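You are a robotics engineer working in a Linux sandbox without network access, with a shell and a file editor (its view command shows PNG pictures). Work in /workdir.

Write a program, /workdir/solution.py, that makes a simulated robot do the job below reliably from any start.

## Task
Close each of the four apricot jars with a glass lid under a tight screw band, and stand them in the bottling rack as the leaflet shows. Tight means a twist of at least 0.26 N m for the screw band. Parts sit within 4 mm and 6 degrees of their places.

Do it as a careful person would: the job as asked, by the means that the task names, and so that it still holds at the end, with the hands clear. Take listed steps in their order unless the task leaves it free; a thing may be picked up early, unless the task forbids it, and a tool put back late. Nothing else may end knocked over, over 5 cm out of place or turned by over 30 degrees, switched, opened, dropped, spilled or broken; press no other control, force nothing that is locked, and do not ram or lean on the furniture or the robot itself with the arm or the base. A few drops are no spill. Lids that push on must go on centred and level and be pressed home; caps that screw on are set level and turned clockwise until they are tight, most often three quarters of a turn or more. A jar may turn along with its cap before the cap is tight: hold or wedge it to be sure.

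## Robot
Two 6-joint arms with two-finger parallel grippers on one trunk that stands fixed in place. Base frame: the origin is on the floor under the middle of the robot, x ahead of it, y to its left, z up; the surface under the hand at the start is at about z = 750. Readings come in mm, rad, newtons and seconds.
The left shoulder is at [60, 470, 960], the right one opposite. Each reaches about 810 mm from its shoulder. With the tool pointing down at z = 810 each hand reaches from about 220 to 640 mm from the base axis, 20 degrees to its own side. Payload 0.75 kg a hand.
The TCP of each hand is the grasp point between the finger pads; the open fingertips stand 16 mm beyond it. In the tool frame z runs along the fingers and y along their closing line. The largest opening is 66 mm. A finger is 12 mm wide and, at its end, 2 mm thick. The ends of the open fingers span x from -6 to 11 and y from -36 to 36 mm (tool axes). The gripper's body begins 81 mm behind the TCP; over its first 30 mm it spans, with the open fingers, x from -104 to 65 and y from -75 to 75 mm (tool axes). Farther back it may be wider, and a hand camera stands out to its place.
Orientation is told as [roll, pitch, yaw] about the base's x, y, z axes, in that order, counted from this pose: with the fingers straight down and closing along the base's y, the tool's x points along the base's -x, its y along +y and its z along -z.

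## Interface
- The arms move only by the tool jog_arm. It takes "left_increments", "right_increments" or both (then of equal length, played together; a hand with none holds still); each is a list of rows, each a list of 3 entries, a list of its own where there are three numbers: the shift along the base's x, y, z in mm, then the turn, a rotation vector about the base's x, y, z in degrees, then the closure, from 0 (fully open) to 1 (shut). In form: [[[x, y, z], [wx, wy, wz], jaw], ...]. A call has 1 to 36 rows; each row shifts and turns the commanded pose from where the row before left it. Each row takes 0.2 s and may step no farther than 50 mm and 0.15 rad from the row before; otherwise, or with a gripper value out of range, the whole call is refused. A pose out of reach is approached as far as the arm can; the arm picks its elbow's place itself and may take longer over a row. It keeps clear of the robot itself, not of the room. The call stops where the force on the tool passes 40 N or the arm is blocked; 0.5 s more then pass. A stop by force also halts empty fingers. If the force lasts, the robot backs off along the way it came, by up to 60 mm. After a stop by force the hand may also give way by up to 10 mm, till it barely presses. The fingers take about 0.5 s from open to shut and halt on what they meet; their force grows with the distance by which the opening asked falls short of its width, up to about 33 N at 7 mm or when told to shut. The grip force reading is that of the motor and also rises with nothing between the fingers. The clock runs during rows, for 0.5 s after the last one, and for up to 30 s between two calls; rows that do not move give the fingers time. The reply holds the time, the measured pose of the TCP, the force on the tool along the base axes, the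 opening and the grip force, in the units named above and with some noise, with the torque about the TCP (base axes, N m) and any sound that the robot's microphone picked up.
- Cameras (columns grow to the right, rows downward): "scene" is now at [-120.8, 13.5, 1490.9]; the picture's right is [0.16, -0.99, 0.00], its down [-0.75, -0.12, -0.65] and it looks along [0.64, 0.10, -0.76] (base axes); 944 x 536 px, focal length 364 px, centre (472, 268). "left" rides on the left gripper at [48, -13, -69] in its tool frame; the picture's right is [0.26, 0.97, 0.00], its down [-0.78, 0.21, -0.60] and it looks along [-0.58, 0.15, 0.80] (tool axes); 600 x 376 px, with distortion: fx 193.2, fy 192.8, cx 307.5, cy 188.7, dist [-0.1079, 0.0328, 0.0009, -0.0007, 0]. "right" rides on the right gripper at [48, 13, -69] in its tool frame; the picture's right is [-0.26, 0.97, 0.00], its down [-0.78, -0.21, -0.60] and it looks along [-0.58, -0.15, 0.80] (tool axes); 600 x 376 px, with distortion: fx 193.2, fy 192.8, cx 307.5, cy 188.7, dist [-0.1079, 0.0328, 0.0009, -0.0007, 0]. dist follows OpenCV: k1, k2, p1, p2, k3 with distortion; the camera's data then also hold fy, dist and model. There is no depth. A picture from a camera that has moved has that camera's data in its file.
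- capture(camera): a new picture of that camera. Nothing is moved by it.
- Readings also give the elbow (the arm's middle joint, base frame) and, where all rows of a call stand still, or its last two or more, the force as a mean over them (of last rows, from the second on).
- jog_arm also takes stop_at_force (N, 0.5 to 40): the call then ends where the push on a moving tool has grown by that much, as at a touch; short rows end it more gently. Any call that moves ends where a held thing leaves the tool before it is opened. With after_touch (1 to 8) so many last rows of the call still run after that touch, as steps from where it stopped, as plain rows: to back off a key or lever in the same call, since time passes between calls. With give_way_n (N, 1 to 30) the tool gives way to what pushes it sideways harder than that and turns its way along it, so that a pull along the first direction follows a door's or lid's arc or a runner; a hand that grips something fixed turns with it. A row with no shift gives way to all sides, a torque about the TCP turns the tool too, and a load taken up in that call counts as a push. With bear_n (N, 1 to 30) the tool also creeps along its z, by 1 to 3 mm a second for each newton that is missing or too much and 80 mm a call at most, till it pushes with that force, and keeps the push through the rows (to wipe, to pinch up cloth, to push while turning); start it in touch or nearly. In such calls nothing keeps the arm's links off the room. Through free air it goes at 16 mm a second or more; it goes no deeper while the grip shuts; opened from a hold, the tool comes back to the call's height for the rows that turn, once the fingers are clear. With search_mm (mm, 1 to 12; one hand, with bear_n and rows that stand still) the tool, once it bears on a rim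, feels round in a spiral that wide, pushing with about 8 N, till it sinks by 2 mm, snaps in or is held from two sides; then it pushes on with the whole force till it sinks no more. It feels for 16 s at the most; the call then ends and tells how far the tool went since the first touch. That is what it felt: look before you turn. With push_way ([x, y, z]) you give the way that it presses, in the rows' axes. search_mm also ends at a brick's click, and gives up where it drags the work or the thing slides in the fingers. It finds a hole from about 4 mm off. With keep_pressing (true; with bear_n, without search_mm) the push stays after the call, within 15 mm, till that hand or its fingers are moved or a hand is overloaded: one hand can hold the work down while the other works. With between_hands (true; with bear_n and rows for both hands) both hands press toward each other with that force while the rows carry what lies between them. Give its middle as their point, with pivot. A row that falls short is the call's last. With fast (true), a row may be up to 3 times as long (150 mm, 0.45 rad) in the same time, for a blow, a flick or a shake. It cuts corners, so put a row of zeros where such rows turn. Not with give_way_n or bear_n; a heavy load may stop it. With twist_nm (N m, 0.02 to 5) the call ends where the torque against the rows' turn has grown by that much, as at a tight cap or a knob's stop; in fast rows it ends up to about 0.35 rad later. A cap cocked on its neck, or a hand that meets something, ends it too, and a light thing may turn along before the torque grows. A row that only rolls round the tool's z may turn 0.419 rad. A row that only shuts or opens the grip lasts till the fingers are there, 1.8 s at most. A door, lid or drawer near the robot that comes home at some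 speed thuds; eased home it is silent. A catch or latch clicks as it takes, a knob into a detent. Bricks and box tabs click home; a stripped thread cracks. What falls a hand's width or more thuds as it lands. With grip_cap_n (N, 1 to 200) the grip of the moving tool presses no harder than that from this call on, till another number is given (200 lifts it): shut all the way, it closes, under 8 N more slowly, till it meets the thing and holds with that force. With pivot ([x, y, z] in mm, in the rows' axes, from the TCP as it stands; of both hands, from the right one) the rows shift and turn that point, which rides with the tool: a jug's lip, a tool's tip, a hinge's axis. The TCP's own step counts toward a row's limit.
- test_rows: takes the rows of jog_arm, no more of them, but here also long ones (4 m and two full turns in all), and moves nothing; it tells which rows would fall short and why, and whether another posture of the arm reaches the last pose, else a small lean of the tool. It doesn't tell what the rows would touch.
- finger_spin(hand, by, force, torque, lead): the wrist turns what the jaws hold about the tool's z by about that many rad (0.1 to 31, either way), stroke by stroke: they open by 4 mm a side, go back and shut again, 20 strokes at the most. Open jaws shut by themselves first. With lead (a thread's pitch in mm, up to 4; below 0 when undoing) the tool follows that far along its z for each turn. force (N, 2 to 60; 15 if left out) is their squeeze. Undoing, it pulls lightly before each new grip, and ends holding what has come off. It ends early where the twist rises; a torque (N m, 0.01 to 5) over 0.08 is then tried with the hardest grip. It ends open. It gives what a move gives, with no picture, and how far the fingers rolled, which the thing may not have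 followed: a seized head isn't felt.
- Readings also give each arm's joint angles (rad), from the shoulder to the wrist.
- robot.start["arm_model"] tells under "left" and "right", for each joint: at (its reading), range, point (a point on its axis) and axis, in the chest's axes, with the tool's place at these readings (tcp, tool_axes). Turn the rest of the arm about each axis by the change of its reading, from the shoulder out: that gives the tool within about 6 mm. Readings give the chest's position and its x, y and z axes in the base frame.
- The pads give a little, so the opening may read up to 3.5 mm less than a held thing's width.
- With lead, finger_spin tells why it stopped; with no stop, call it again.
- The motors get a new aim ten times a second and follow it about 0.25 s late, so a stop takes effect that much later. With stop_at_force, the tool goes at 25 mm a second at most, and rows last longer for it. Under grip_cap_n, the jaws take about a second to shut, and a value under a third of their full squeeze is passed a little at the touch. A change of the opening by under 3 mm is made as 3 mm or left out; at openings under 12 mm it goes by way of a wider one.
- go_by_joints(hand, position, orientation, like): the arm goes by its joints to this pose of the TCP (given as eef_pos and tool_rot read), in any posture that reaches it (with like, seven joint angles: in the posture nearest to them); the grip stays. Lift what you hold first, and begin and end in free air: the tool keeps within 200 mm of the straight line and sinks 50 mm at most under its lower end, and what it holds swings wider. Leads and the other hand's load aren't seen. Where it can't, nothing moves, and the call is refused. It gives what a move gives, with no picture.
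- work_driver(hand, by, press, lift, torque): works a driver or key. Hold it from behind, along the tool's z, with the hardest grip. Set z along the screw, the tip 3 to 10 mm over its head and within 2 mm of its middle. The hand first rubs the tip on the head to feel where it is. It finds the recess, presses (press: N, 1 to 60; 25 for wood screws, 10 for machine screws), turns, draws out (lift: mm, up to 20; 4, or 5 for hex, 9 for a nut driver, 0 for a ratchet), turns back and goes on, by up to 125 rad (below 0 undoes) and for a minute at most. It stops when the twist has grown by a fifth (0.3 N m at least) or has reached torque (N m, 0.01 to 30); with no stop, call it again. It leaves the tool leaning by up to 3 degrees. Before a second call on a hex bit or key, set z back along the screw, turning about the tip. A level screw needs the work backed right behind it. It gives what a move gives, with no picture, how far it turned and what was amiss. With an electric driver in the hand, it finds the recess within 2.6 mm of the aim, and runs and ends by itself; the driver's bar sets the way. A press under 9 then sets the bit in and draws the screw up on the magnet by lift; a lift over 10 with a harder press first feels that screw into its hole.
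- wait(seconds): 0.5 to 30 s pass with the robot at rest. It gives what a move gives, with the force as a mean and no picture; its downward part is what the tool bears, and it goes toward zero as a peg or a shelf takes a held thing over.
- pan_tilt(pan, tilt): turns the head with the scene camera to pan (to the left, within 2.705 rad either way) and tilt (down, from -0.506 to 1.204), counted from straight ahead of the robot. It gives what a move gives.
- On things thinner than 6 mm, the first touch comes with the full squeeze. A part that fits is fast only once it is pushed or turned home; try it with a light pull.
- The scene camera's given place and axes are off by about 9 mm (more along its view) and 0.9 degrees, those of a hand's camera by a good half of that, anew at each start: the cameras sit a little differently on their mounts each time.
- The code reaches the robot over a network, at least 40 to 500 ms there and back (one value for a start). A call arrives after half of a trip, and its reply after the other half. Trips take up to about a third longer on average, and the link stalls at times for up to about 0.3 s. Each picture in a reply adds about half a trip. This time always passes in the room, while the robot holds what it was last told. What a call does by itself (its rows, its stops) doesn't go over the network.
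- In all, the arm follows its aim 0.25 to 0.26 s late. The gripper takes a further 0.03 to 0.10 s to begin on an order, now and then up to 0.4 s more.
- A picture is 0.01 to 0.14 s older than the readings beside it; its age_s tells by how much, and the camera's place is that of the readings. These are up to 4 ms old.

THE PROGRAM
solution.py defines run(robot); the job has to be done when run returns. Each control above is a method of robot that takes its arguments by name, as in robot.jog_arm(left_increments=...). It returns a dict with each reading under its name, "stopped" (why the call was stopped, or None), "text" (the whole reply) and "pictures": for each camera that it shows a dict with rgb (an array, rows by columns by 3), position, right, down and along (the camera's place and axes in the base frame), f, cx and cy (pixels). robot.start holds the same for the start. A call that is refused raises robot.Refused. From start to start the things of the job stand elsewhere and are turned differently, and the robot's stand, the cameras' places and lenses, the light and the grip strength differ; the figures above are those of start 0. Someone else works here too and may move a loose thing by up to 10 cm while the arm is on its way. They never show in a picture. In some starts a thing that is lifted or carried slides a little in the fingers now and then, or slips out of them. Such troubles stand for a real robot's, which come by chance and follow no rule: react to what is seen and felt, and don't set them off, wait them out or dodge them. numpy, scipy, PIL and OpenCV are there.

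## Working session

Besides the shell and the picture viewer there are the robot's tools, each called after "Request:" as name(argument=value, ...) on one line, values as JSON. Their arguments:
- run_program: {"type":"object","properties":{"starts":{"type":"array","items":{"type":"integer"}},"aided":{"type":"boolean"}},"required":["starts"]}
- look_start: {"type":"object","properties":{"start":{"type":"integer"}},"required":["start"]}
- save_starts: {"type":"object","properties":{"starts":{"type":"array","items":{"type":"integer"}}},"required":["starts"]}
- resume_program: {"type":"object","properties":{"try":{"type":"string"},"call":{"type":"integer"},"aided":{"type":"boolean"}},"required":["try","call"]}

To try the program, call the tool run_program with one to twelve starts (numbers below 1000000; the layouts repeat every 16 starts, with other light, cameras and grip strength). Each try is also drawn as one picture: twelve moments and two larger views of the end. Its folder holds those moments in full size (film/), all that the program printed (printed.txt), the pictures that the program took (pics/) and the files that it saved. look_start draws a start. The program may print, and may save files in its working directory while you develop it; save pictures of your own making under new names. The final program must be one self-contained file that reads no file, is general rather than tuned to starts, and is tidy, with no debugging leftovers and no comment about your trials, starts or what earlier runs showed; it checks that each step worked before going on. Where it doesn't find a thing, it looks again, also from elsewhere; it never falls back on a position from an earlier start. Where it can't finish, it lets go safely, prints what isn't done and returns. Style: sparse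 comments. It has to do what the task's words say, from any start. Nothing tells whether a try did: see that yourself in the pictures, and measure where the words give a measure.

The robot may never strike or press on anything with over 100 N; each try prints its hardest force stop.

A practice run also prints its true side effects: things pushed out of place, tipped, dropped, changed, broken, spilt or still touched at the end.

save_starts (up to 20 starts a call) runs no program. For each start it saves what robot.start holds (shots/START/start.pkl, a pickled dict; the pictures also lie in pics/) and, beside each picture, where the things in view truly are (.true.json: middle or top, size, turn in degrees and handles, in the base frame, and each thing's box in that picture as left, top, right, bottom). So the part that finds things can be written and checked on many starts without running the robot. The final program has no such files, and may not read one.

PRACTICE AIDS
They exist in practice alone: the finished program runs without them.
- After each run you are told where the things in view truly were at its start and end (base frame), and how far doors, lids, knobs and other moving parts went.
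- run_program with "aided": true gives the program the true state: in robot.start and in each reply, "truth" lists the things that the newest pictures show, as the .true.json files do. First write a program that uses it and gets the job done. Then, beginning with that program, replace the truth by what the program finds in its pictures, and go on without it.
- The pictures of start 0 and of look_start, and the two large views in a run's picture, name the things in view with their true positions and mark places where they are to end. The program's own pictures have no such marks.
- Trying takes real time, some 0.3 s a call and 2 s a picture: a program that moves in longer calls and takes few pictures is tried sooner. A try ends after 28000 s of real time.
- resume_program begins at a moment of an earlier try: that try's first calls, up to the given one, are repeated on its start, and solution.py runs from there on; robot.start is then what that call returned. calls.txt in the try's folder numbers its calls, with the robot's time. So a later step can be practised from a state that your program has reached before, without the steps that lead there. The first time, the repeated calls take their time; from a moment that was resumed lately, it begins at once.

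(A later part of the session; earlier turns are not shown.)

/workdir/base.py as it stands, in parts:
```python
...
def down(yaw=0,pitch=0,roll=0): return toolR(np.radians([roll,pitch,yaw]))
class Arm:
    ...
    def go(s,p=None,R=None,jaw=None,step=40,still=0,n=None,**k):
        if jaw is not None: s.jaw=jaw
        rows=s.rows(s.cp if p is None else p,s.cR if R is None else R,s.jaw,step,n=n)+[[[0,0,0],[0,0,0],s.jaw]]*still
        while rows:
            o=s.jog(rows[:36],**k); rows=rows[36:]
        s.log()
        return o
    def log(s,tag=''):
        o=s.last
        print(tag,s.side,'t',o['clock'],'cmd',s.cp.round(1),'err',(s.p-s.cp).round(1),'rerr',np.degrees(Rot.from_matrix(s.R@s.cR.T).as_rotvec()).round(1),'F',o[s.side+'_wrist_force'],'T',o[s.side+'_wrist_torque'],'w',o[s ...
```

Request:
run_program(starts=[0], aided=true)

```text
start 0: the program ran to its end; ended at 32 s after 27 calls; force stops 1, the hardest at 40 N; side effects: none; picture: runs/003_start0/film.png
truly, at the start (base frame, mm): apricot preserve jar middle [492.0, 302.0, 804.0], turned -167.0 degrees; glass jar lid middle [521.0, 137.0, 772.0], turned 156.0 degrees; apricot preserve jar middle [652.0, -60.0, 804.0], turned 72.0 degrees; glass jar lid middle [398.0, -313.0, 772.0], turned -3.0 degrees; apricot preserve jar middle [420.0, 106.0, 804.0], turned -159.0 degrees; glass jar lid middle [441.0, 184.0, 772.0], turned -3.0 degrees; apricot preserve jar middle [434.0, -220.0, 804.0], turned 111.0 degrees; glass jar lid middle [501.0, -313.0, 772.0], turned 86.0 degrees; screw band middle [580.0, 270.0, 771.0], turned -90.0 degrees; screw band middle [682.0, -206.0, 768.0], turned 56.0 degrees; screw band middle [381.0, 272.0, 771.0], turned -125.0 degrees;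 screw band middle [664.0, -331.0, 771.0], turned -120.0 degrees; bottling rack middle [505.0, -60.0, 784.0], turned -90.0 degrees; bottling board middle [520.0, -60.0, 756.0], turned -90.0 degrees; khaki shorts middle [541.0, -574.0, 783.0], its own corners (two of the hem, then the upper outer ends) [[551.0, -528.0, 751.0], [422.0, -537.0, 751.0], [423.0, -641.0, 756.0], [571.0, -667.0, 752.0]], the middle of its top edge [465.0, -594.0, 751.0], 18% lying open
truly, at the end (base frame, mm): apricot preserve jar middle [496.0, 302.0, 804.0], turned -166.0 degrees; glass jar lid middle [514.0, 137.0, 772.0], turned 158.0 degrees; apricot preserve jar middle [652.0, -60.0, 804.0], turned 72.0 degrees; glass jar lid middle [398.0, -313.0, 772.0], turned -3.0 degrees; apricot preserve jar middle [420.0, 106.0, 804.0], turned -159.0 degrees; glass jar lid middle [441.0, 184.0, 772.0], turned -3.0 degrees; apricot preserve jar middle [434.0, -220.0, 804.0], turned 111.0 degrees; glass jar lid middle [501.0, -313.0, 772.0], turned 86.0 degrees; screw band middle [580.0, 270.0, 771.0], turned -90.0 degrees; screw band middle [682.0, -206.0, 768.0], turned 56.0 degrees; screw band middle [381.0, 272.0, 771.0], turned -125.0 degrees; screw band middle [664.0, -331.0, 771.0], turned -120.0 degrees; khaki shorts middle [541.0, -574.0, 783.0], its own corners (two of the hem, then the upper outer ends) [[551.0, -528.0, 751.0], [422.0, -537.0, 751.0], [423.0, -641.0, 756.0], [571.0, -667.0, 752.0]], the middle of its top edge [465.0, -594.0, 751.0], 18% lying open
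 cmd [441. 184. 830.] err [ 83.3  -9.5 -30. ] rerr [ -1.5 -29.6   1.2] F [10.1, -5.3, 6.6] T [-0.28, -0.04, 0.22] w 66.1 0.0 None []
 left t 13.0 cmd [441. 184. 900.] err [ 71.1  -7.3 -58.8] rerr [  0.6 -26.9  -0.8] F [-0.9, 0.2, -3.3] T [-0.07, -0.09, -0.06] w 66.1 0.1 None []
 left t 14.3 cmd [420. 106. 880.] err [ 77.2  -7.7 -38.1] rerr [ -0.7 -28.6  -0.5] F [-6.1, 7.2, 0.8] T [-0.09, -0.05, -0.04] w 66.1 0.0 None []
 left t 16.5 cmd [381. 272. 900.] err [ 72.9  -8.9 -45.1] rerr [ -0.  -27.6  -0.5] F [5.2, -4.7, -3.2] T [0.1, 0.02, 0.05] w 66.1 0.1 None []
 left t 17.9 cmd [381. 272. 810.] err [ 75.4 -10.4   4.5] rerr [ -0.8 -28.4   0.5] F [2.2, -0.6, -4.6] T [-0.13, -0.07, -0.04] w 66.1 0.1 stopped in row 3 (left hand): the force on the tool passed its limit at 40 N (the readings are from after the stop); the commanded pose is now the measured one []
 left t 19.9 cmd [381. 272. 950.] err [ 79.  -16.6   1.4] rerr [ -0.4 -28.2   0.4] F [0.4, -0.3, -4.3] T [-0.06, -0.1, -0.07] w 66.1 0.1 None []
 left t 21.4 cmd [ 300.  400. 1000.] err [ 85.2 -17.7  18.9] rerr [ -1.5 -29.3   0.4] F [5.0, -2.5, 1.1] T [-0.02, -0.12, -0.07] w 66.1 0.0 None []
 right t 23.9 cmd [505. -60. 900.] err [ -7.5 -15.2   6.7] rerr [ 0.2 -0.4  0. ] F [-2.0, -3.2, 1.3] T [0.16, -0.1, 0.04] w 66.1 0.1 None []
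 right t 25.4 cmd [505. -60. 850.] err [-13.4 -20.7 -18.3] rerr [-1.6  1.5  0. ] F [13.4, 11.7, -1.1] T [-0.06, 0.16, 0.0] w 66.1 0.2 None []
 right t 26.9 cmd [505. -60. 950.] err [ -8.2 -16.  -34.8] rerr [ 0.4 -0.7  0. ] F [-4.6, -3.9, 1.3] T [0.15, -0.08, 0.0] w 66.1 0.0 None []
 right t 30.4 cmd [ 300. -450. 1000.] err [ -3.9 -12.4 -32.2] rerr [ 0.4 -0.1  0.1] F [6.5, 0.6, 0.9] T [-0.01, -0.16, -0.01] w 66.1 0.0 None []
clock: 31.7
left_eef_pos: [382.6, 384.4, 1018.0]
left_tool_rot: [-0.03, -0.506, 0.021]
left_wrist_force: [4.0, -2.1, -0.9]
left_wrist_torque: [-0.06, -0.09, 0.03]
left_grip_width: 66.1
left_finger_force: 0.1
left_joint angles: [0.346, -0.367, 0.0, 2.168, -0.192, 0.86, 0.449]
left_elbow: [11.1, 487.9, 1261.2]
right_eef_pos: [295.2, -463.4, 967.4]
right_tool_rot: [0.007, 0.0, 0.0]
right_wrist_force: [5.9, 0.7, 0.5]
right_wrist_torque: [-0.06, -0.12, 0.0]
right_grip_width: 66.1
right_finger_force: 0.0
right_joint angles: [0.023, -0.358, 0.0, 2.25, 0.007, 1.25, 0.019]
right_elbow: [11.0, -471.0, 1262.1]
chest position: [-0.0, 0.1, 959.9]
chest axes: [[1.0, 0.0, 0.0], [0.0, 1.0, 0.0], [0.0, 0.0, 1.0]]
head pan, tilt: [0.0, 0.85]
stops so far: 1, the hardest at 40 N
```

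```bash
cd /workdir; ls runs/003_start0 runs/003_start0/*/; head -60 runs/003_start0/printed.txt | cut -c1-600; cat runs/003_start0/calls.txt | cut -c1-250
```

```text
runs/003_start0:
calls.txt
film
film.png
pics
printed.txt
solution.py

runs/003_start0/film/:
00_0s.png
01_5s.png
02_5s.png
03_11s.png
04_17s.png
05_17s.png
06_24s.png
07_24s.png
08_30s.png
09_32s.png
10_32s.png
11_32s.png

runs/003_start0/pics/:
000_left.json
000_left.png
000_right.json
000_right.png
000_scene.json
000_scene.png
002_left.json
002_left.png
004_left.json
004_left.png
007_left.json
007_left.png
009_left.json
009_left.png
013_left.json
013_left.png
016_left.json
016_left.png
020_left.json
020_left.png
025_right.json
025_right.png
027_right.json
027_right.png
032_scene.json
032_scene.png
dict_keys(['stopped', 'text', 'clock', 'left_eef_pos', 'left_tool_rot', 'left_wrist_force', 'left_wrist_torque', 'left_grip_width', 'left_finger_force', 'left_joint angles', 'left_elbow', 'right_eef_pos', 'right_tool_rot', 'right_wrist_force', 'right_wrist_torque', 'right_grip_width', 'right_finger_force', 'right_joint angles', 'right_elbow', 'chest position', 'chest axes', 'head pan, tilt', 'truth', 'pictures', 'arm_model'])
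[{'name': 'apricot preserve jar', 'centre': [492.0, 302.0, 804.0], 'size': [58.0, 58.0, 84.0], 'yaw': -167.0, 'tilt': 0, 'foot_top_z': [762.0, 846.0]}, {'name': 'glass jar lid', 'centre': [521.0, 137.0, 772.0], 'size': [49.0, 49.0, 20.0], 'yaw': 156.0, 'tilt': 0, 'foot_top_z': [762.0, 782.0]}, {'name': 'apricot preserve jar', 'centre': [652.0, -60.0, 804.0], 'size': [58.0, 58.0, 84.0], 'yaw': 72.0, 'tilt': 0, 'foot_top_z': [762.0, 846.0]}, {'name': 'glass jar lid', 'centre': [398.0, -313.0, 772.0], 'size': [49.0, 49.0, 20.0], 'yaw': -3.0, 'tilt': 0, 'foot_top_z': [762.0, 782.0]}, {'name': 'apr
 left t 1.9 cmd [ 560.  160. 1000.] err [-3.3 -1.6  2.9] rerr [-0.5  0.9 -0.5] F [-7.2, 6.9, -1.6] T [0.02, 0.13, 0.1] w 66.1 0.1 None []
clock: 1.9
left_eef_pos: [556.7, 158.4, 1002.9]
left_tool_rot: [-0.01, -0.595, -0.003]
left_wrist_force: [-7.2, 6.9, -1.6]
left_wrist_torque: [0.02, 0.13, 0.1]
left_grip_width: 66.1
left_finger_force: 0.1
left_joint angles: [0.677, 0.494, 0.0, 1.169, -0.412, 1.025, 0.805]
left_elbow: [211.9, 347.9, 1195.9]
right_eef_pos: [407.5, -306.5, 1017.7]
right_tool_rot: [-0.004, 0.009, 0.002]
right_wrist_force: [-1.6, 0.0, -0.3]
right_wrist_torque: [-0.03, -0.07, -0.03]
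right_grip_width: 66.1
right_finger_force: 0.1
right_joint angles: [0.44, 0.096, 0.0, 1.593, 0.0, 1.463, 0.438]
right_elbow: [140.0, -431.8, 1253.0]
left joints allow a turn about the tool's z of: [3.84, -2.269]
chest position: [-0.0, 0.1, 959.9]
chest axes: [[1.0, 0.0, 0.0], [0.0, 1.0, 0.0], [0.0, 0.0, 1.0]]
head pan, tilt: [0.157, 0.866]
dict_keys(['stopped', 'text', 'clock', 'left_eef_pos', 'left_tool_rot', 'left_wrist_force', 'left_wrist_torque', 'left_grip_width', 'left_finger_force', 'left_joint angles', 'left_elbow', 'right_eef_pos', 'right_tool_rot', 'right_wrist_force', 'right_wrist_torque', 'right_grip_width', 'right_finger_force', 'right_joint angles', 'right_elbow', "left joints allow a turn about the tool's z of", 'chest position', 'chest axes', 'head pan, tilt', 'truth', 'pictures'])
taken dict_keys(['stopped', 'text', 'taken', 'truth', 'pictures'])
 left t 3.9 cmd [680. 160. 900.] err [-8.5  2.6 -2. ] rerr [ 0.1  1.  -0.6] F [-8.6, 5.9, 0.9] T [0.07, 0.14, 0.1] w 66.1 0.1 None []
 left t 5.4 cmd [700. 230. 930.] err [ -4.1  -0.7 -25.5] rerr [ 0.7  2.1 -0.5] F [11.1, -6.1, -1.7] T [0.08, 0.11, 0.07] w 66.1 0.1 None []
 left t 7.3 cmd [700. 100. 930.] err [-1.  21.1 -0.8] rerr [-0.1  0.3 -0.5] F [-3.3, 2.0, 1.8] T [-0.03, -0.11, -0.05] w 66.1 0.0 None []
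 left t 9.3 cmd [ 560.  160. 1000.] err [ 77.3 -13.4 -66.8] rerr [  0.3 -26.6  -0.8] F [6.7, -4.8, -0.9] T [0.11, 0.11, 0.07] w 66.1 0.0 None []
 left t 11.4 cmd [441. 184. 830.] err [ 83.3  -9.5 -30. ] rerr [ -1.5 -29.6   1.2] F [10.1, -5.3, 6.6] T [-0.28, -0.04, 0.22] w 66.1 0.0 None []
 left t 13.0 cmd [441. 184. 900.] err [ 71.1  -7.3 -58.8] rerr [  0.6 -26.9  -0.8] F [-0.9, 0.2, -3.3] T [-0.07, -0.09, -0.06] w 66.1 0.1 None []
 left t 14.3 cmd [420. 106. 880.] err [ 77.2  -7.7 -38.1] rerr [ -0.7 -28.6  -0.5] F [-6.1, 7.2, 0.8] T [-0.09, -0.05, -0.04] w 66.1 0.0 None []
 left t 16.5 cmd [381. 272. 900.] err [ 72.9  -8.9 -45.1] rerr [ -0.  -27.6  -0.5] F [5.2, -4.7, -3.2] T [0.1, 0.02, 0.05] w 66.1 0.1 None []
 left t 17.9 cmd [381. 272. 810.] err [ 75.4 -10.4   4.5] rerr [ -0.8 -28.4   0.5] F [2.2, -0.6, -4.6] T [-0.13, -0.07, -0.04] w 66.1 0.1 stopped in row 3 (left hand): the force on the tool passed its limit at 40 N (the readings are from after the stop); the commanded pose is now the measured one []
 left t 19.9 cmd [381. 272. 950.] err [ 79.  -16.6   1.4] rerr [ -0.4 -28.2   0.4] F [0.4, -0.3, -4.3] T [-0.06, -0.1, -0.07] w 66.1 0.1 None []
 left t 21.4 cmd [ 300.  400. 1000.] err [ 85.2 -17.7  18.9] rerr [ -1.5 -29.3   0.4] F [5.0, -2.5, 1.1] T [-0.02, -0.12, -0.07] w 66.1 0.0 None []
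 right t 23.9 cmd [505. -60. 900.] err [ -7.5 -15.2   6.7] rerr [ 0.2 -0.4  0. ] F [-2.0, -3.2, 1.3] T [0.16, -0.1, 0.04] w 66.1 0.1 None []
 right t 25.4 cmd [505. -60. 850.] err [-13.4 -20.7 -18.3] rerr [-1.6  1.5  0. ] F [13.4, 11.7, -1.1] T [-0.06, 0.16, 0.0] w 66.1 0.2 None []
 right t 26.9 cmd [505. -60. 950.] err [ -8.2 -16.  -34.8] rerr [ 0.4 -0.7  0. ] F [-4.6, -3.9, 1.3] T [0.15, -0.08, 0.0] w 66.1 0.0 None []
 right t 30.4 cmd [ 300. -450. 1000.] err [ -3.9 -12.4 -32.2] rerr [ 0.4 -0.1  0.1] F [6.5, 0.6, 0.9] T [-0.01, -0.16, -0.01] w 66.1 0.0 None []
clock: 31.7
left_eef_pos: [382.6, 384.4, 1018.0]
left_tool_rot: [-0.03, -0.506, 0.021]
left_wrist_force: [4.0, -2.1, -0.9]
left_wrist_torque: [-0.06, -0.09, 0.03]
left_grip_width: 66.1
left_finger_force: 0.1
left_joint angles: [0.346, -0.367, 0.0, 2.168, -0.192, 0.86, 0.449]
left_elbow: [11.1, 487.9, 1261.2]
right_eef_pos: [295.2, -463.4, 967.4]
right_tool_rot: [0.007, 0.0, 0.0]
right_wrist_force: [5.9, 0.7, 0.5]
right_wrist_torque: [-0.06, -0.12, 0.0]
right_grip_width: 66.1
right_finger_force: 0.0
right_joint angles: [0.023, -0.358, 0.0, 2.25, 0.007, 1.25, 0.019]
right_elbow: [11.0, -471.0, 1262.1]
chest position: [-0.0, 0.1, 959.9]
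chest axes: [[1.0, 0.0, 0.0], [0.0, 1.0, 0.0], [0.0, 0.0, 1.0]]
1 1.9 s jog_arm
2 2.1 s capture
3 3.9 s jog_arm
4 4.1 s capture
5 5.4 s jog_arm
6 5.7 s capture
7 7.3 s jog_arm
8 7.6 s capture
9 9.3 s jog_arm
10 11.4 s jog_arm
11 11.7 s capture
12 13.0 s jog_arm
13 14.3 s jog_arm
14 14.6 s capture
15 16.5 s jog_arm
16 17.9 s jog_arm
17 18.2 s capture
18 19.9 s jog_arm
19 21.4 s jog_arm
20 23.9 s jog_arm
21 24.1 s capture
22 25.4 s jog_arm
23 25.7 s capture
24 26.9 s jog_arm
25 30.4 s jog_arm
26 31.7 s pan_tilt
27 32.0 s capture
```

View /workdir/runs/003_start0/film.png

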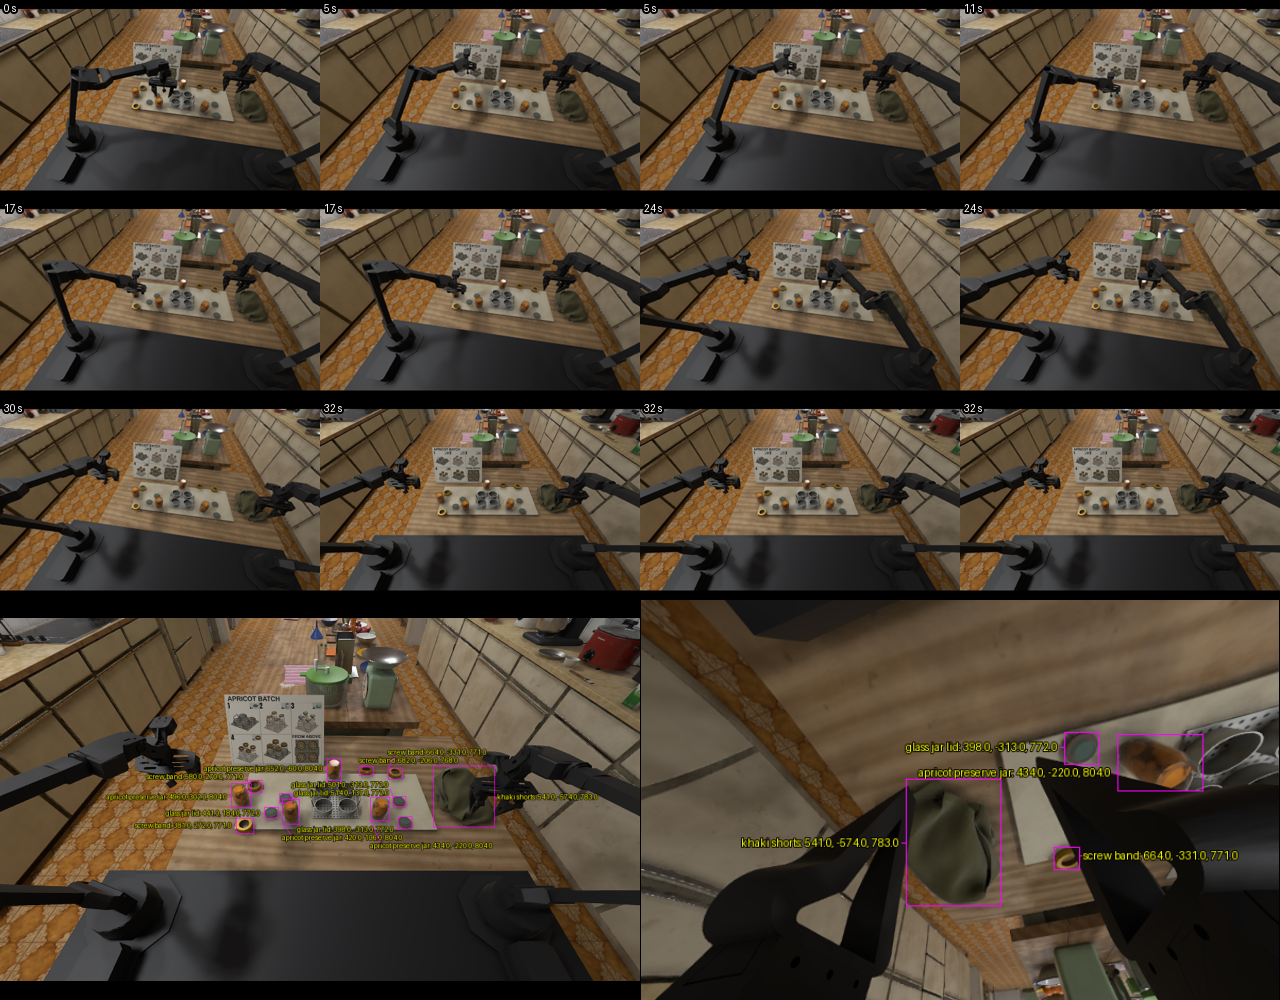

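```bash
cd /workdir; python3 -c "
import cv2,numpy as np
a=[cv2.resize(cv2.imread(f'runs/003_start0/pics/{k}_left.png')[::-1,::-1],None,fx=1.6,fy=1.6,interpolation=cv2.INTER_CUBIC) for k in ['002','004','007','009']]
cv2.imwrite('/tmp/a.png',np.vstack([np.hstack(a[:2]),np.hstack(a[2:])]))
a=[cv2.resize(cv2.imread(f'runs/003_start0/pics/{k}.png')[::-1,::-1],None,fx=1.6,fy=1.6,interpolation=cv2.INTER_CUBIC) for k in ['013_left','016_left','020_left','027_right']]
cv2.imwrite('/tmp/b.png',np.vstack([np.hstack(a[:2]),np.hstack(a[2:])]))
"
```

```text
(no output)
```

View /tmp/a.png

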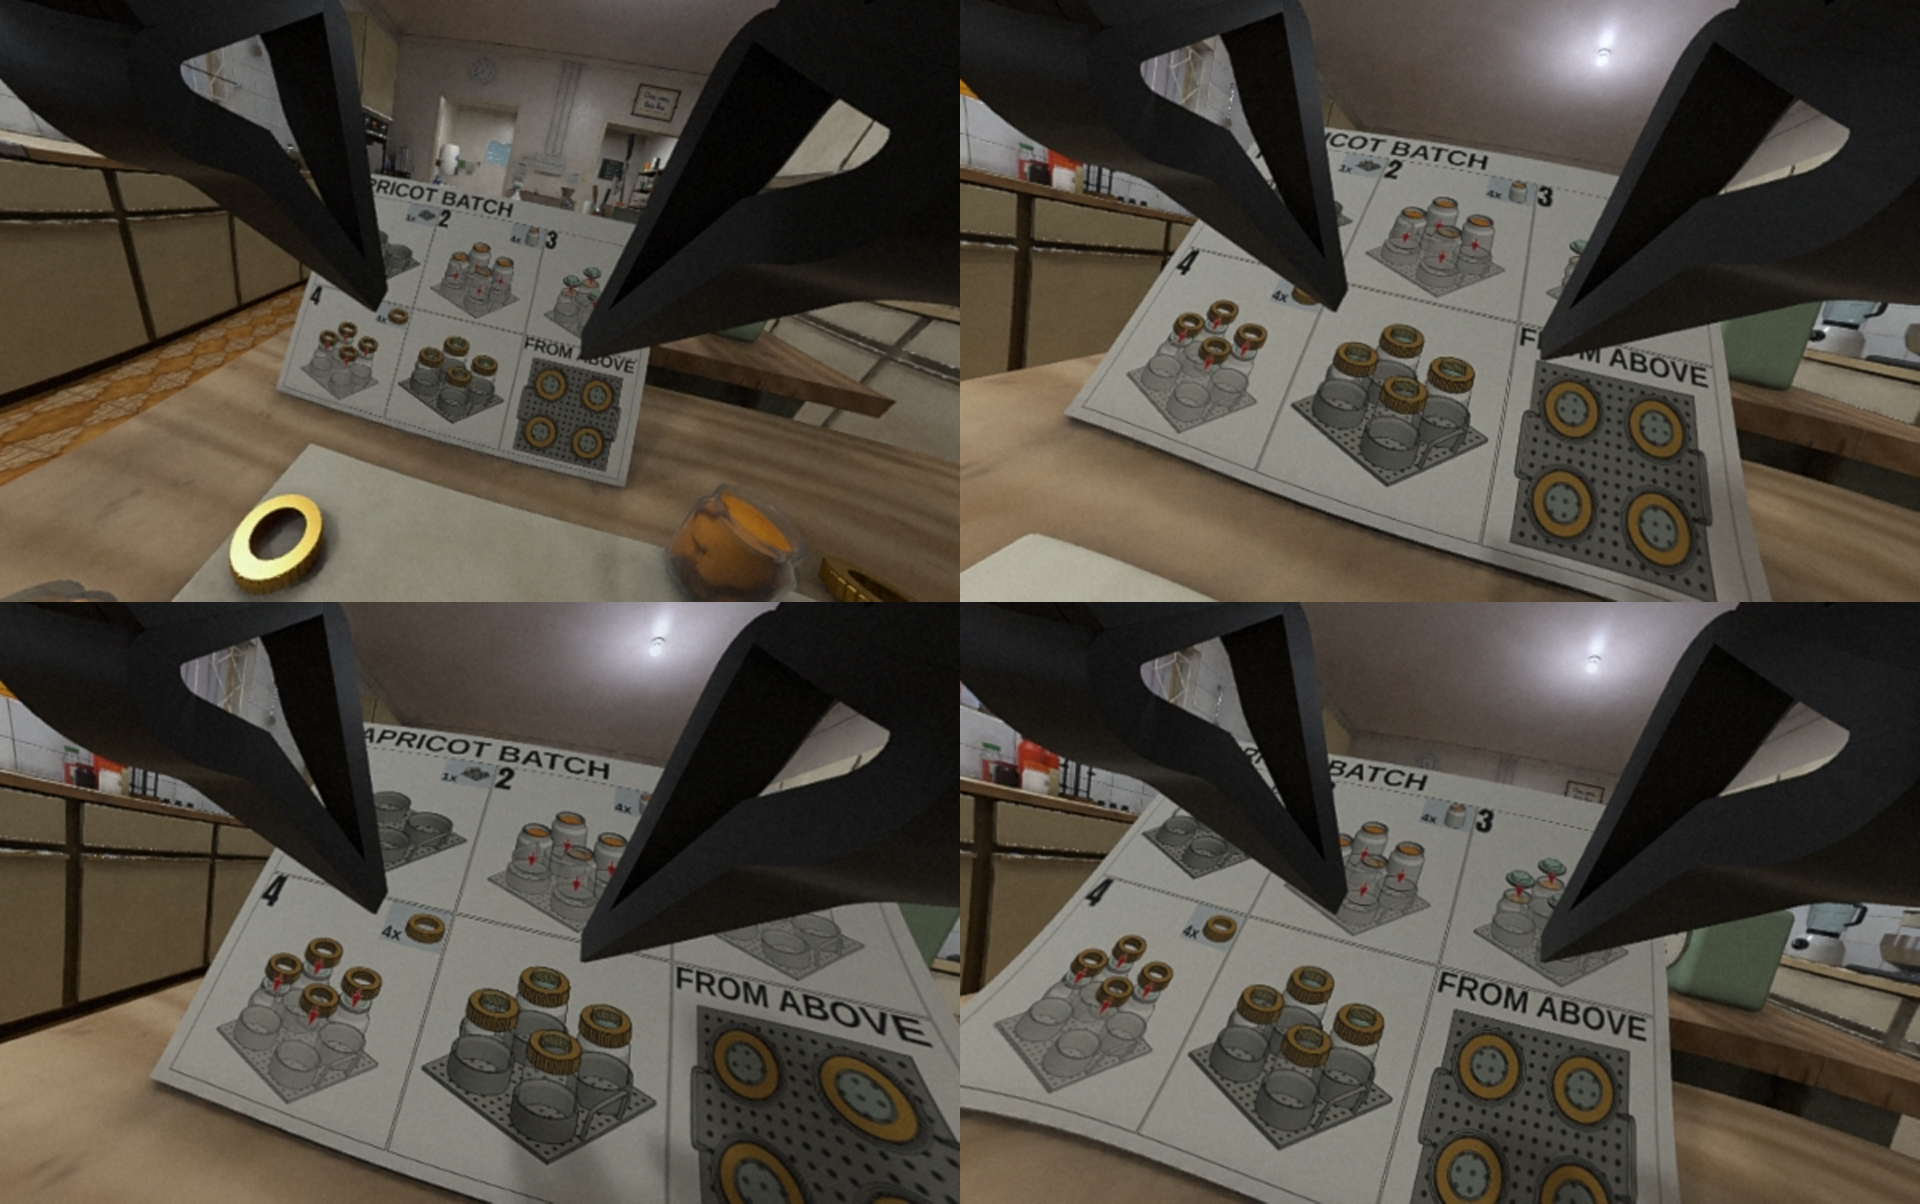

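View /tmp/b.png

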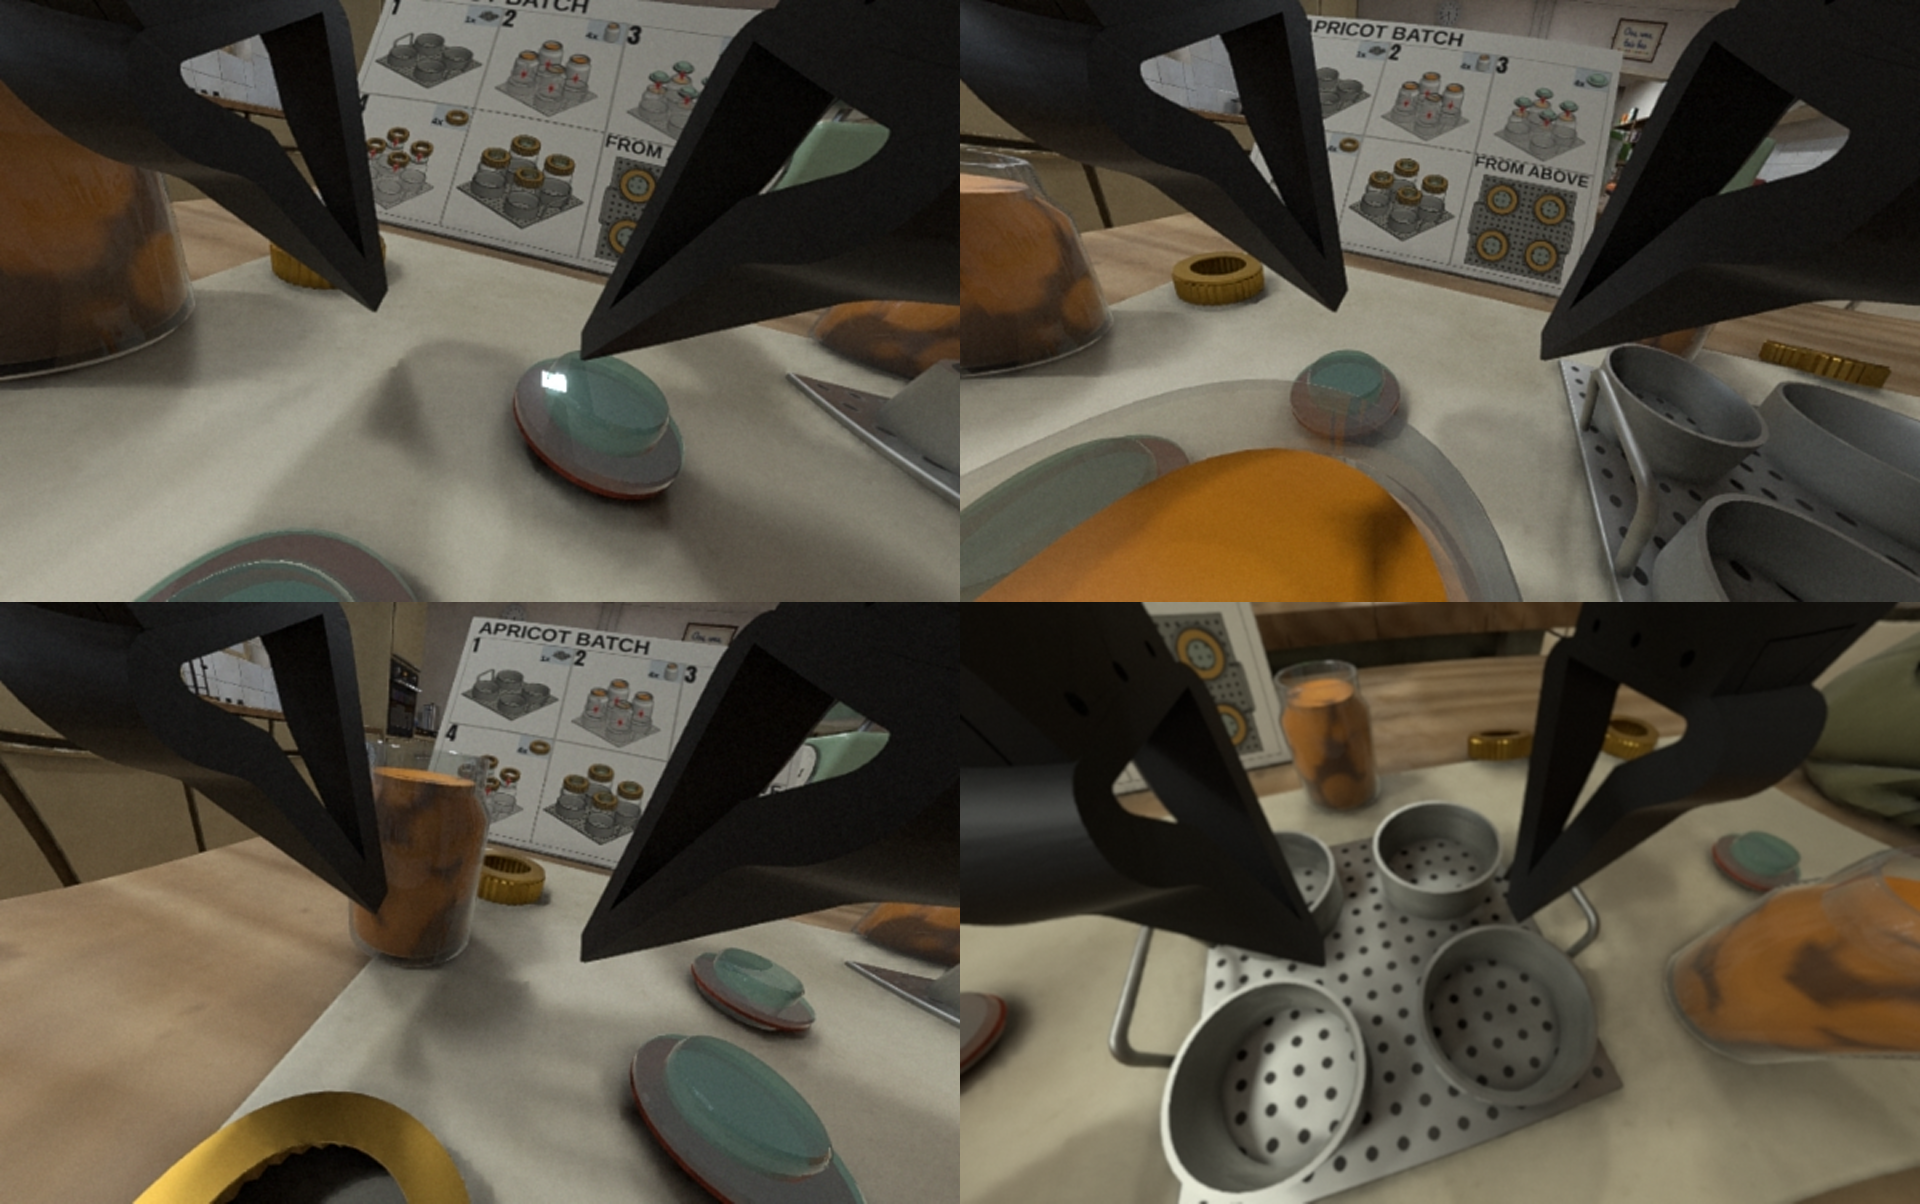

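```bash
cd /workdir; cat > p2.py <<'E'
def extra(o):
    return [l for l in o['text'].split('\n') if not any(l.startswith(k) for k in ('clock','left_','right_','chest','head','left joints','right joints'))]
def run(robot):
    L=Arm(robot,'left',robot.start); R=Arm(robot,'right',robot.start)
    o=L.go([700,100,930],down(0,-50)); print(extra(o))
    o=L.go([560,160,1000],down(0,0)); print(extra(o))
    o=L.go(still=2); print(extra(o))
    o=L.go([500,100,950],down(0,0)); print(extra(o))
    o=robot.wait(seconds=2); L.last=o; L.log('wait')
    for ax in range(3):
        for d in [3,3,3,3,3,10,10,-3,-3,-3,-3,-3,-10,-10]:
            p=L.cp.copy(); p[ax]+=d
            o=L.go(p); print('     ',L.p,o['left_joint angles'],extra(o))
E
cat base.py p2.py > solution.py
```

```text
(no output)
```

Request:
run_program(starts=[0])

```text
start 0: the program ran to its end; ended at 50 s after 47 calls; force stops 0; side effects: none; picture: runs/004_start0/film.png
truly, at the start (base frame, mm): apricot preserve jar middle [492.0, 302.0, 804.0], turned -167.0 degrees; glass jar lid middle [521.0, 137.0, 772.0], turned 156.0 degrees; apricot preserve jar middle [652.0, -60.0, 804.0], turned 72.0 degrees; glass jar lid middle [398.0, -313.0, 772.0], turned -3.0 degrees; apricot preserve jar middle [420.0, 106.0, 804.0], turned -159.0 degrees; glass jar lid middle [441.0, 184.0, 772.0], turned -3.0 degrees; apricot preserve jar middle [434.0, -220.0, 804.0], turned 111.0 degrees; glass jar lid middle [501.0, -313.0, 772.0], turned 86.0 degrees; screw band middle [580.0, 270.0, 771.0], turned -90.0 degrees; screw band middle [682.0, -206.0, 768.0], turned 56.0 degrees; screw band middle [381.0, 272.0, 771.0], turned -125.0 degrees; screw band middle [664.0, -331.0, 771.0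], turned -120.0 degrees; bottling rack middle [505.0, -60.0, 784.0], turned -90.0 degrees; bottling board middle [520.0, -60.0, 756.0], turned -90.0 degrees; khaki shorts middle [541.0, -574.0, 783.0], its own corners (two of the hem, then the upper outer ends) [[551.0, -528.0, 751.0], [422.0, -537.0, 751.0], [423.0, -641.0, 756.0], [571.0, -667.0, 752.0]], the middle of its top edge [465.0, -594.0, 751.0], 18% lying open
truly, at the end (base frame, mm): apricot preserve jar middle [492.0, 302.0, 804.0], turned -167.0 degrees; glass jar lid middle [521.0, 137.0, 772.0], turned 156.0 degrees; apricot preserve jar middle [652.0, -60.0, 804.0], turned 72.0 degrees; glass jar lid middle [398.0, -313.0, 772.0], turned -3.0 degrees; apricot preserve jar middle [420.0, 106.0, 804.0], turned -159.0 degrees; glass jar lid middle [441.0, 184.0, 772.0], turned -3.0 degrees; apricot preserve jar middle [434.0, -220.0, 804.0], turned 111.0 degrees; glass jar lid middle [501.0, -313.0, 772.0], turned 86.0 degrees; screw band middle [580.0, 270.0, 771.0], turned -90.0 degrees; screw band middle [682.0, -206.0, 768.0], turned 56.0 degrees; screw band middle [381.0, 272.0, 771.0], turned -125.0 degrees; screw band middle [664.0, -331.0, 771.0], turned -120.0 degrees; bottling rack middle [505.0, -60.0, 784.0], turned -90.0 degrees; bottling board middle [520.0, -60.0, 756.0], turned -90.0 degrees; apricot batch leaflet middle [825.0, 192.0, 883.0], turned -89.0 degrees; khaki shorts middle [541.0, -574.0, 783.0], its own corners (two of the hem, then the upper outer ends) [[551.0, -528.0, 751.0], [422.0, -537.0, 751.0], [423.0, -641.0, 756.0], [571.0, -667.0, 752.0]], the middle of its top edge [465.0, -594.0, 751.0], 18% lying open
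 []
      [527.3  73.7 927.2] [0.78, 0.829, 0.0, 0.754, -0.244, 1.307, 0.81] []
 left t 40.6 cmd [500. 100. 962.] err [ 26.8 -26.  -34.7] rerr [ -0.3 -19.8  -0.3] F [-9.3, 8.5, -3.1] T [-0.11, -0.12, -0.01] w 66.1 0.0 None []
      [526.8  74.  927.3] [0.78, 0.829, 0.0, 0.752, -0.244, 1.312, 0.808] []
 left t 41.5 cmd [500. 100. 965.] err [ 27.2 -25.9 -34.4] rerr [ -0.3 -19.9  -0.3] F [-8.8, 8.4, -2.7] T [-0.1, -0.12, 0.03] w 66.1 0.1 None []
      [527.2  74.1 930.6] [0.78, 0.829, 0.0, 0.742, -0.244, 1.321, 0.806] []
 left t 42.5 cmd [500. 100. 975.] err [ 27.1 -26.  -33.9] rerr [ -0.3 -19.9  -0.2] F [-9.5, 8.4, -2.4] T [-0.06, -0.12, -0.02] w 66.1 0.2 None []
      [527.1  74.  941.1] [0.78, 0.831, 0.0, 0.705, -0.243, 1.356, 0.798] []
 left t 43.4 cmd [500. 100. 985.] err [ 27.1 -26.2 -32.7] rerr [ -0.4 -20.   -0.2] F [-10.1, 10.7, -3.6] T [-0.04, -0.12, -0.03] w 66.1 0.1 None []
      [527.1  73.8 952.3] [0.78, 0.831, 0.0, 0.667, -0.241, 1.391, 0.789] []
 left t 44.4 cmd [500. 100. 982.] err [ 27.4 -26.7 -28.7] rerr [ -0.6 -20.2  -0.2] F [-0.2, -0.2, 1.8] T [0.17, 0.11, 0.02] w 66.1 0.0 None []
      [527.4  73.3 953.3] [0.78, 0.831, 0.0, 0.665, -0.241, 1.389, 0.789] []
 left t 45.4 cmd [500. 100. 979.] err [ 27.4 -27.2 -28.2] rerr [ -0.6 -20.2  -0.3] F [2.1, -3.9, 3.5] T [0.14, 0.1, 0.05] w 66.1 0.0 None []
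      [527.4  72.8 950.8] [0.78, 0.831, 0.0, 0.674, -0.241, 1.381, 0.789] []
 left t 46.4 cmd [500. 100. 976.] err [ 27.6 -27.4 -27.5] rerr [ -0.6 -20.2  -0.4] F [2.5, -2.9, 2.9] T [0.15, 0.1, 0.07] w 66.1 0.0 None []
      [527.6  72.6 948.5] [0.78, 0.831, 0.0, 0.681, -0.241, 1.372, 0.789] []
 left t 47.4 cmd [500. 100. 973.] err [ 27.8 -27.9 -26.7] rerr [ -0.7 -20.3  -0.4] F [2.6, -2.0, 3.7] T [0.1, 0.08, 0.02] w 66.1 0.0 None []
      [527.8  72.1 946.3] [0.78, 0.831, 0.0, 0.688, -0.241, 1.363, 0.791] []
 left t 48.3 cmd [500. 100. 970.] err [ 28.3 -28.5 -25.4] rerr [ -0.7 -20.3  -0.4] F [0.4, 0.0, 1.9] T [0.13, 0.14, 0.02] w 66.1 0.0 None []
      [528.3  71.5 944.6] [0.78, 0.834, 0.0, 0.688, -0.241, 1.358, 0.792] []
 left t 49.2 cmd [500. 100. 960.] err [ 27.5 -28.4 -29.3] rerr [ -0.7 -20.   -0.6] F [3.6, -3.8, 2.4] T [0.13, 0.14, 0.03] w 66.1 0.0 None []
      [527.5  71.6 930.7] [0.78, 0.834, 0.0, 0.733, -0.241, 1.319, 0.799] []
 left t 50.2 cmd [500. 100. 950.] err [ 27.6 -28.5 -28.4] rerr [ -0.7 -20.   -0.6] F [2.6, -3.9, 2.2] T [0.09, 0.1, 0.05] w 66.1 0.2 None []
      [527.6  71.5 921.6] [0.78, 0.834, 0.0, 0.763, -0.243, 1.29, 0.806] []
```

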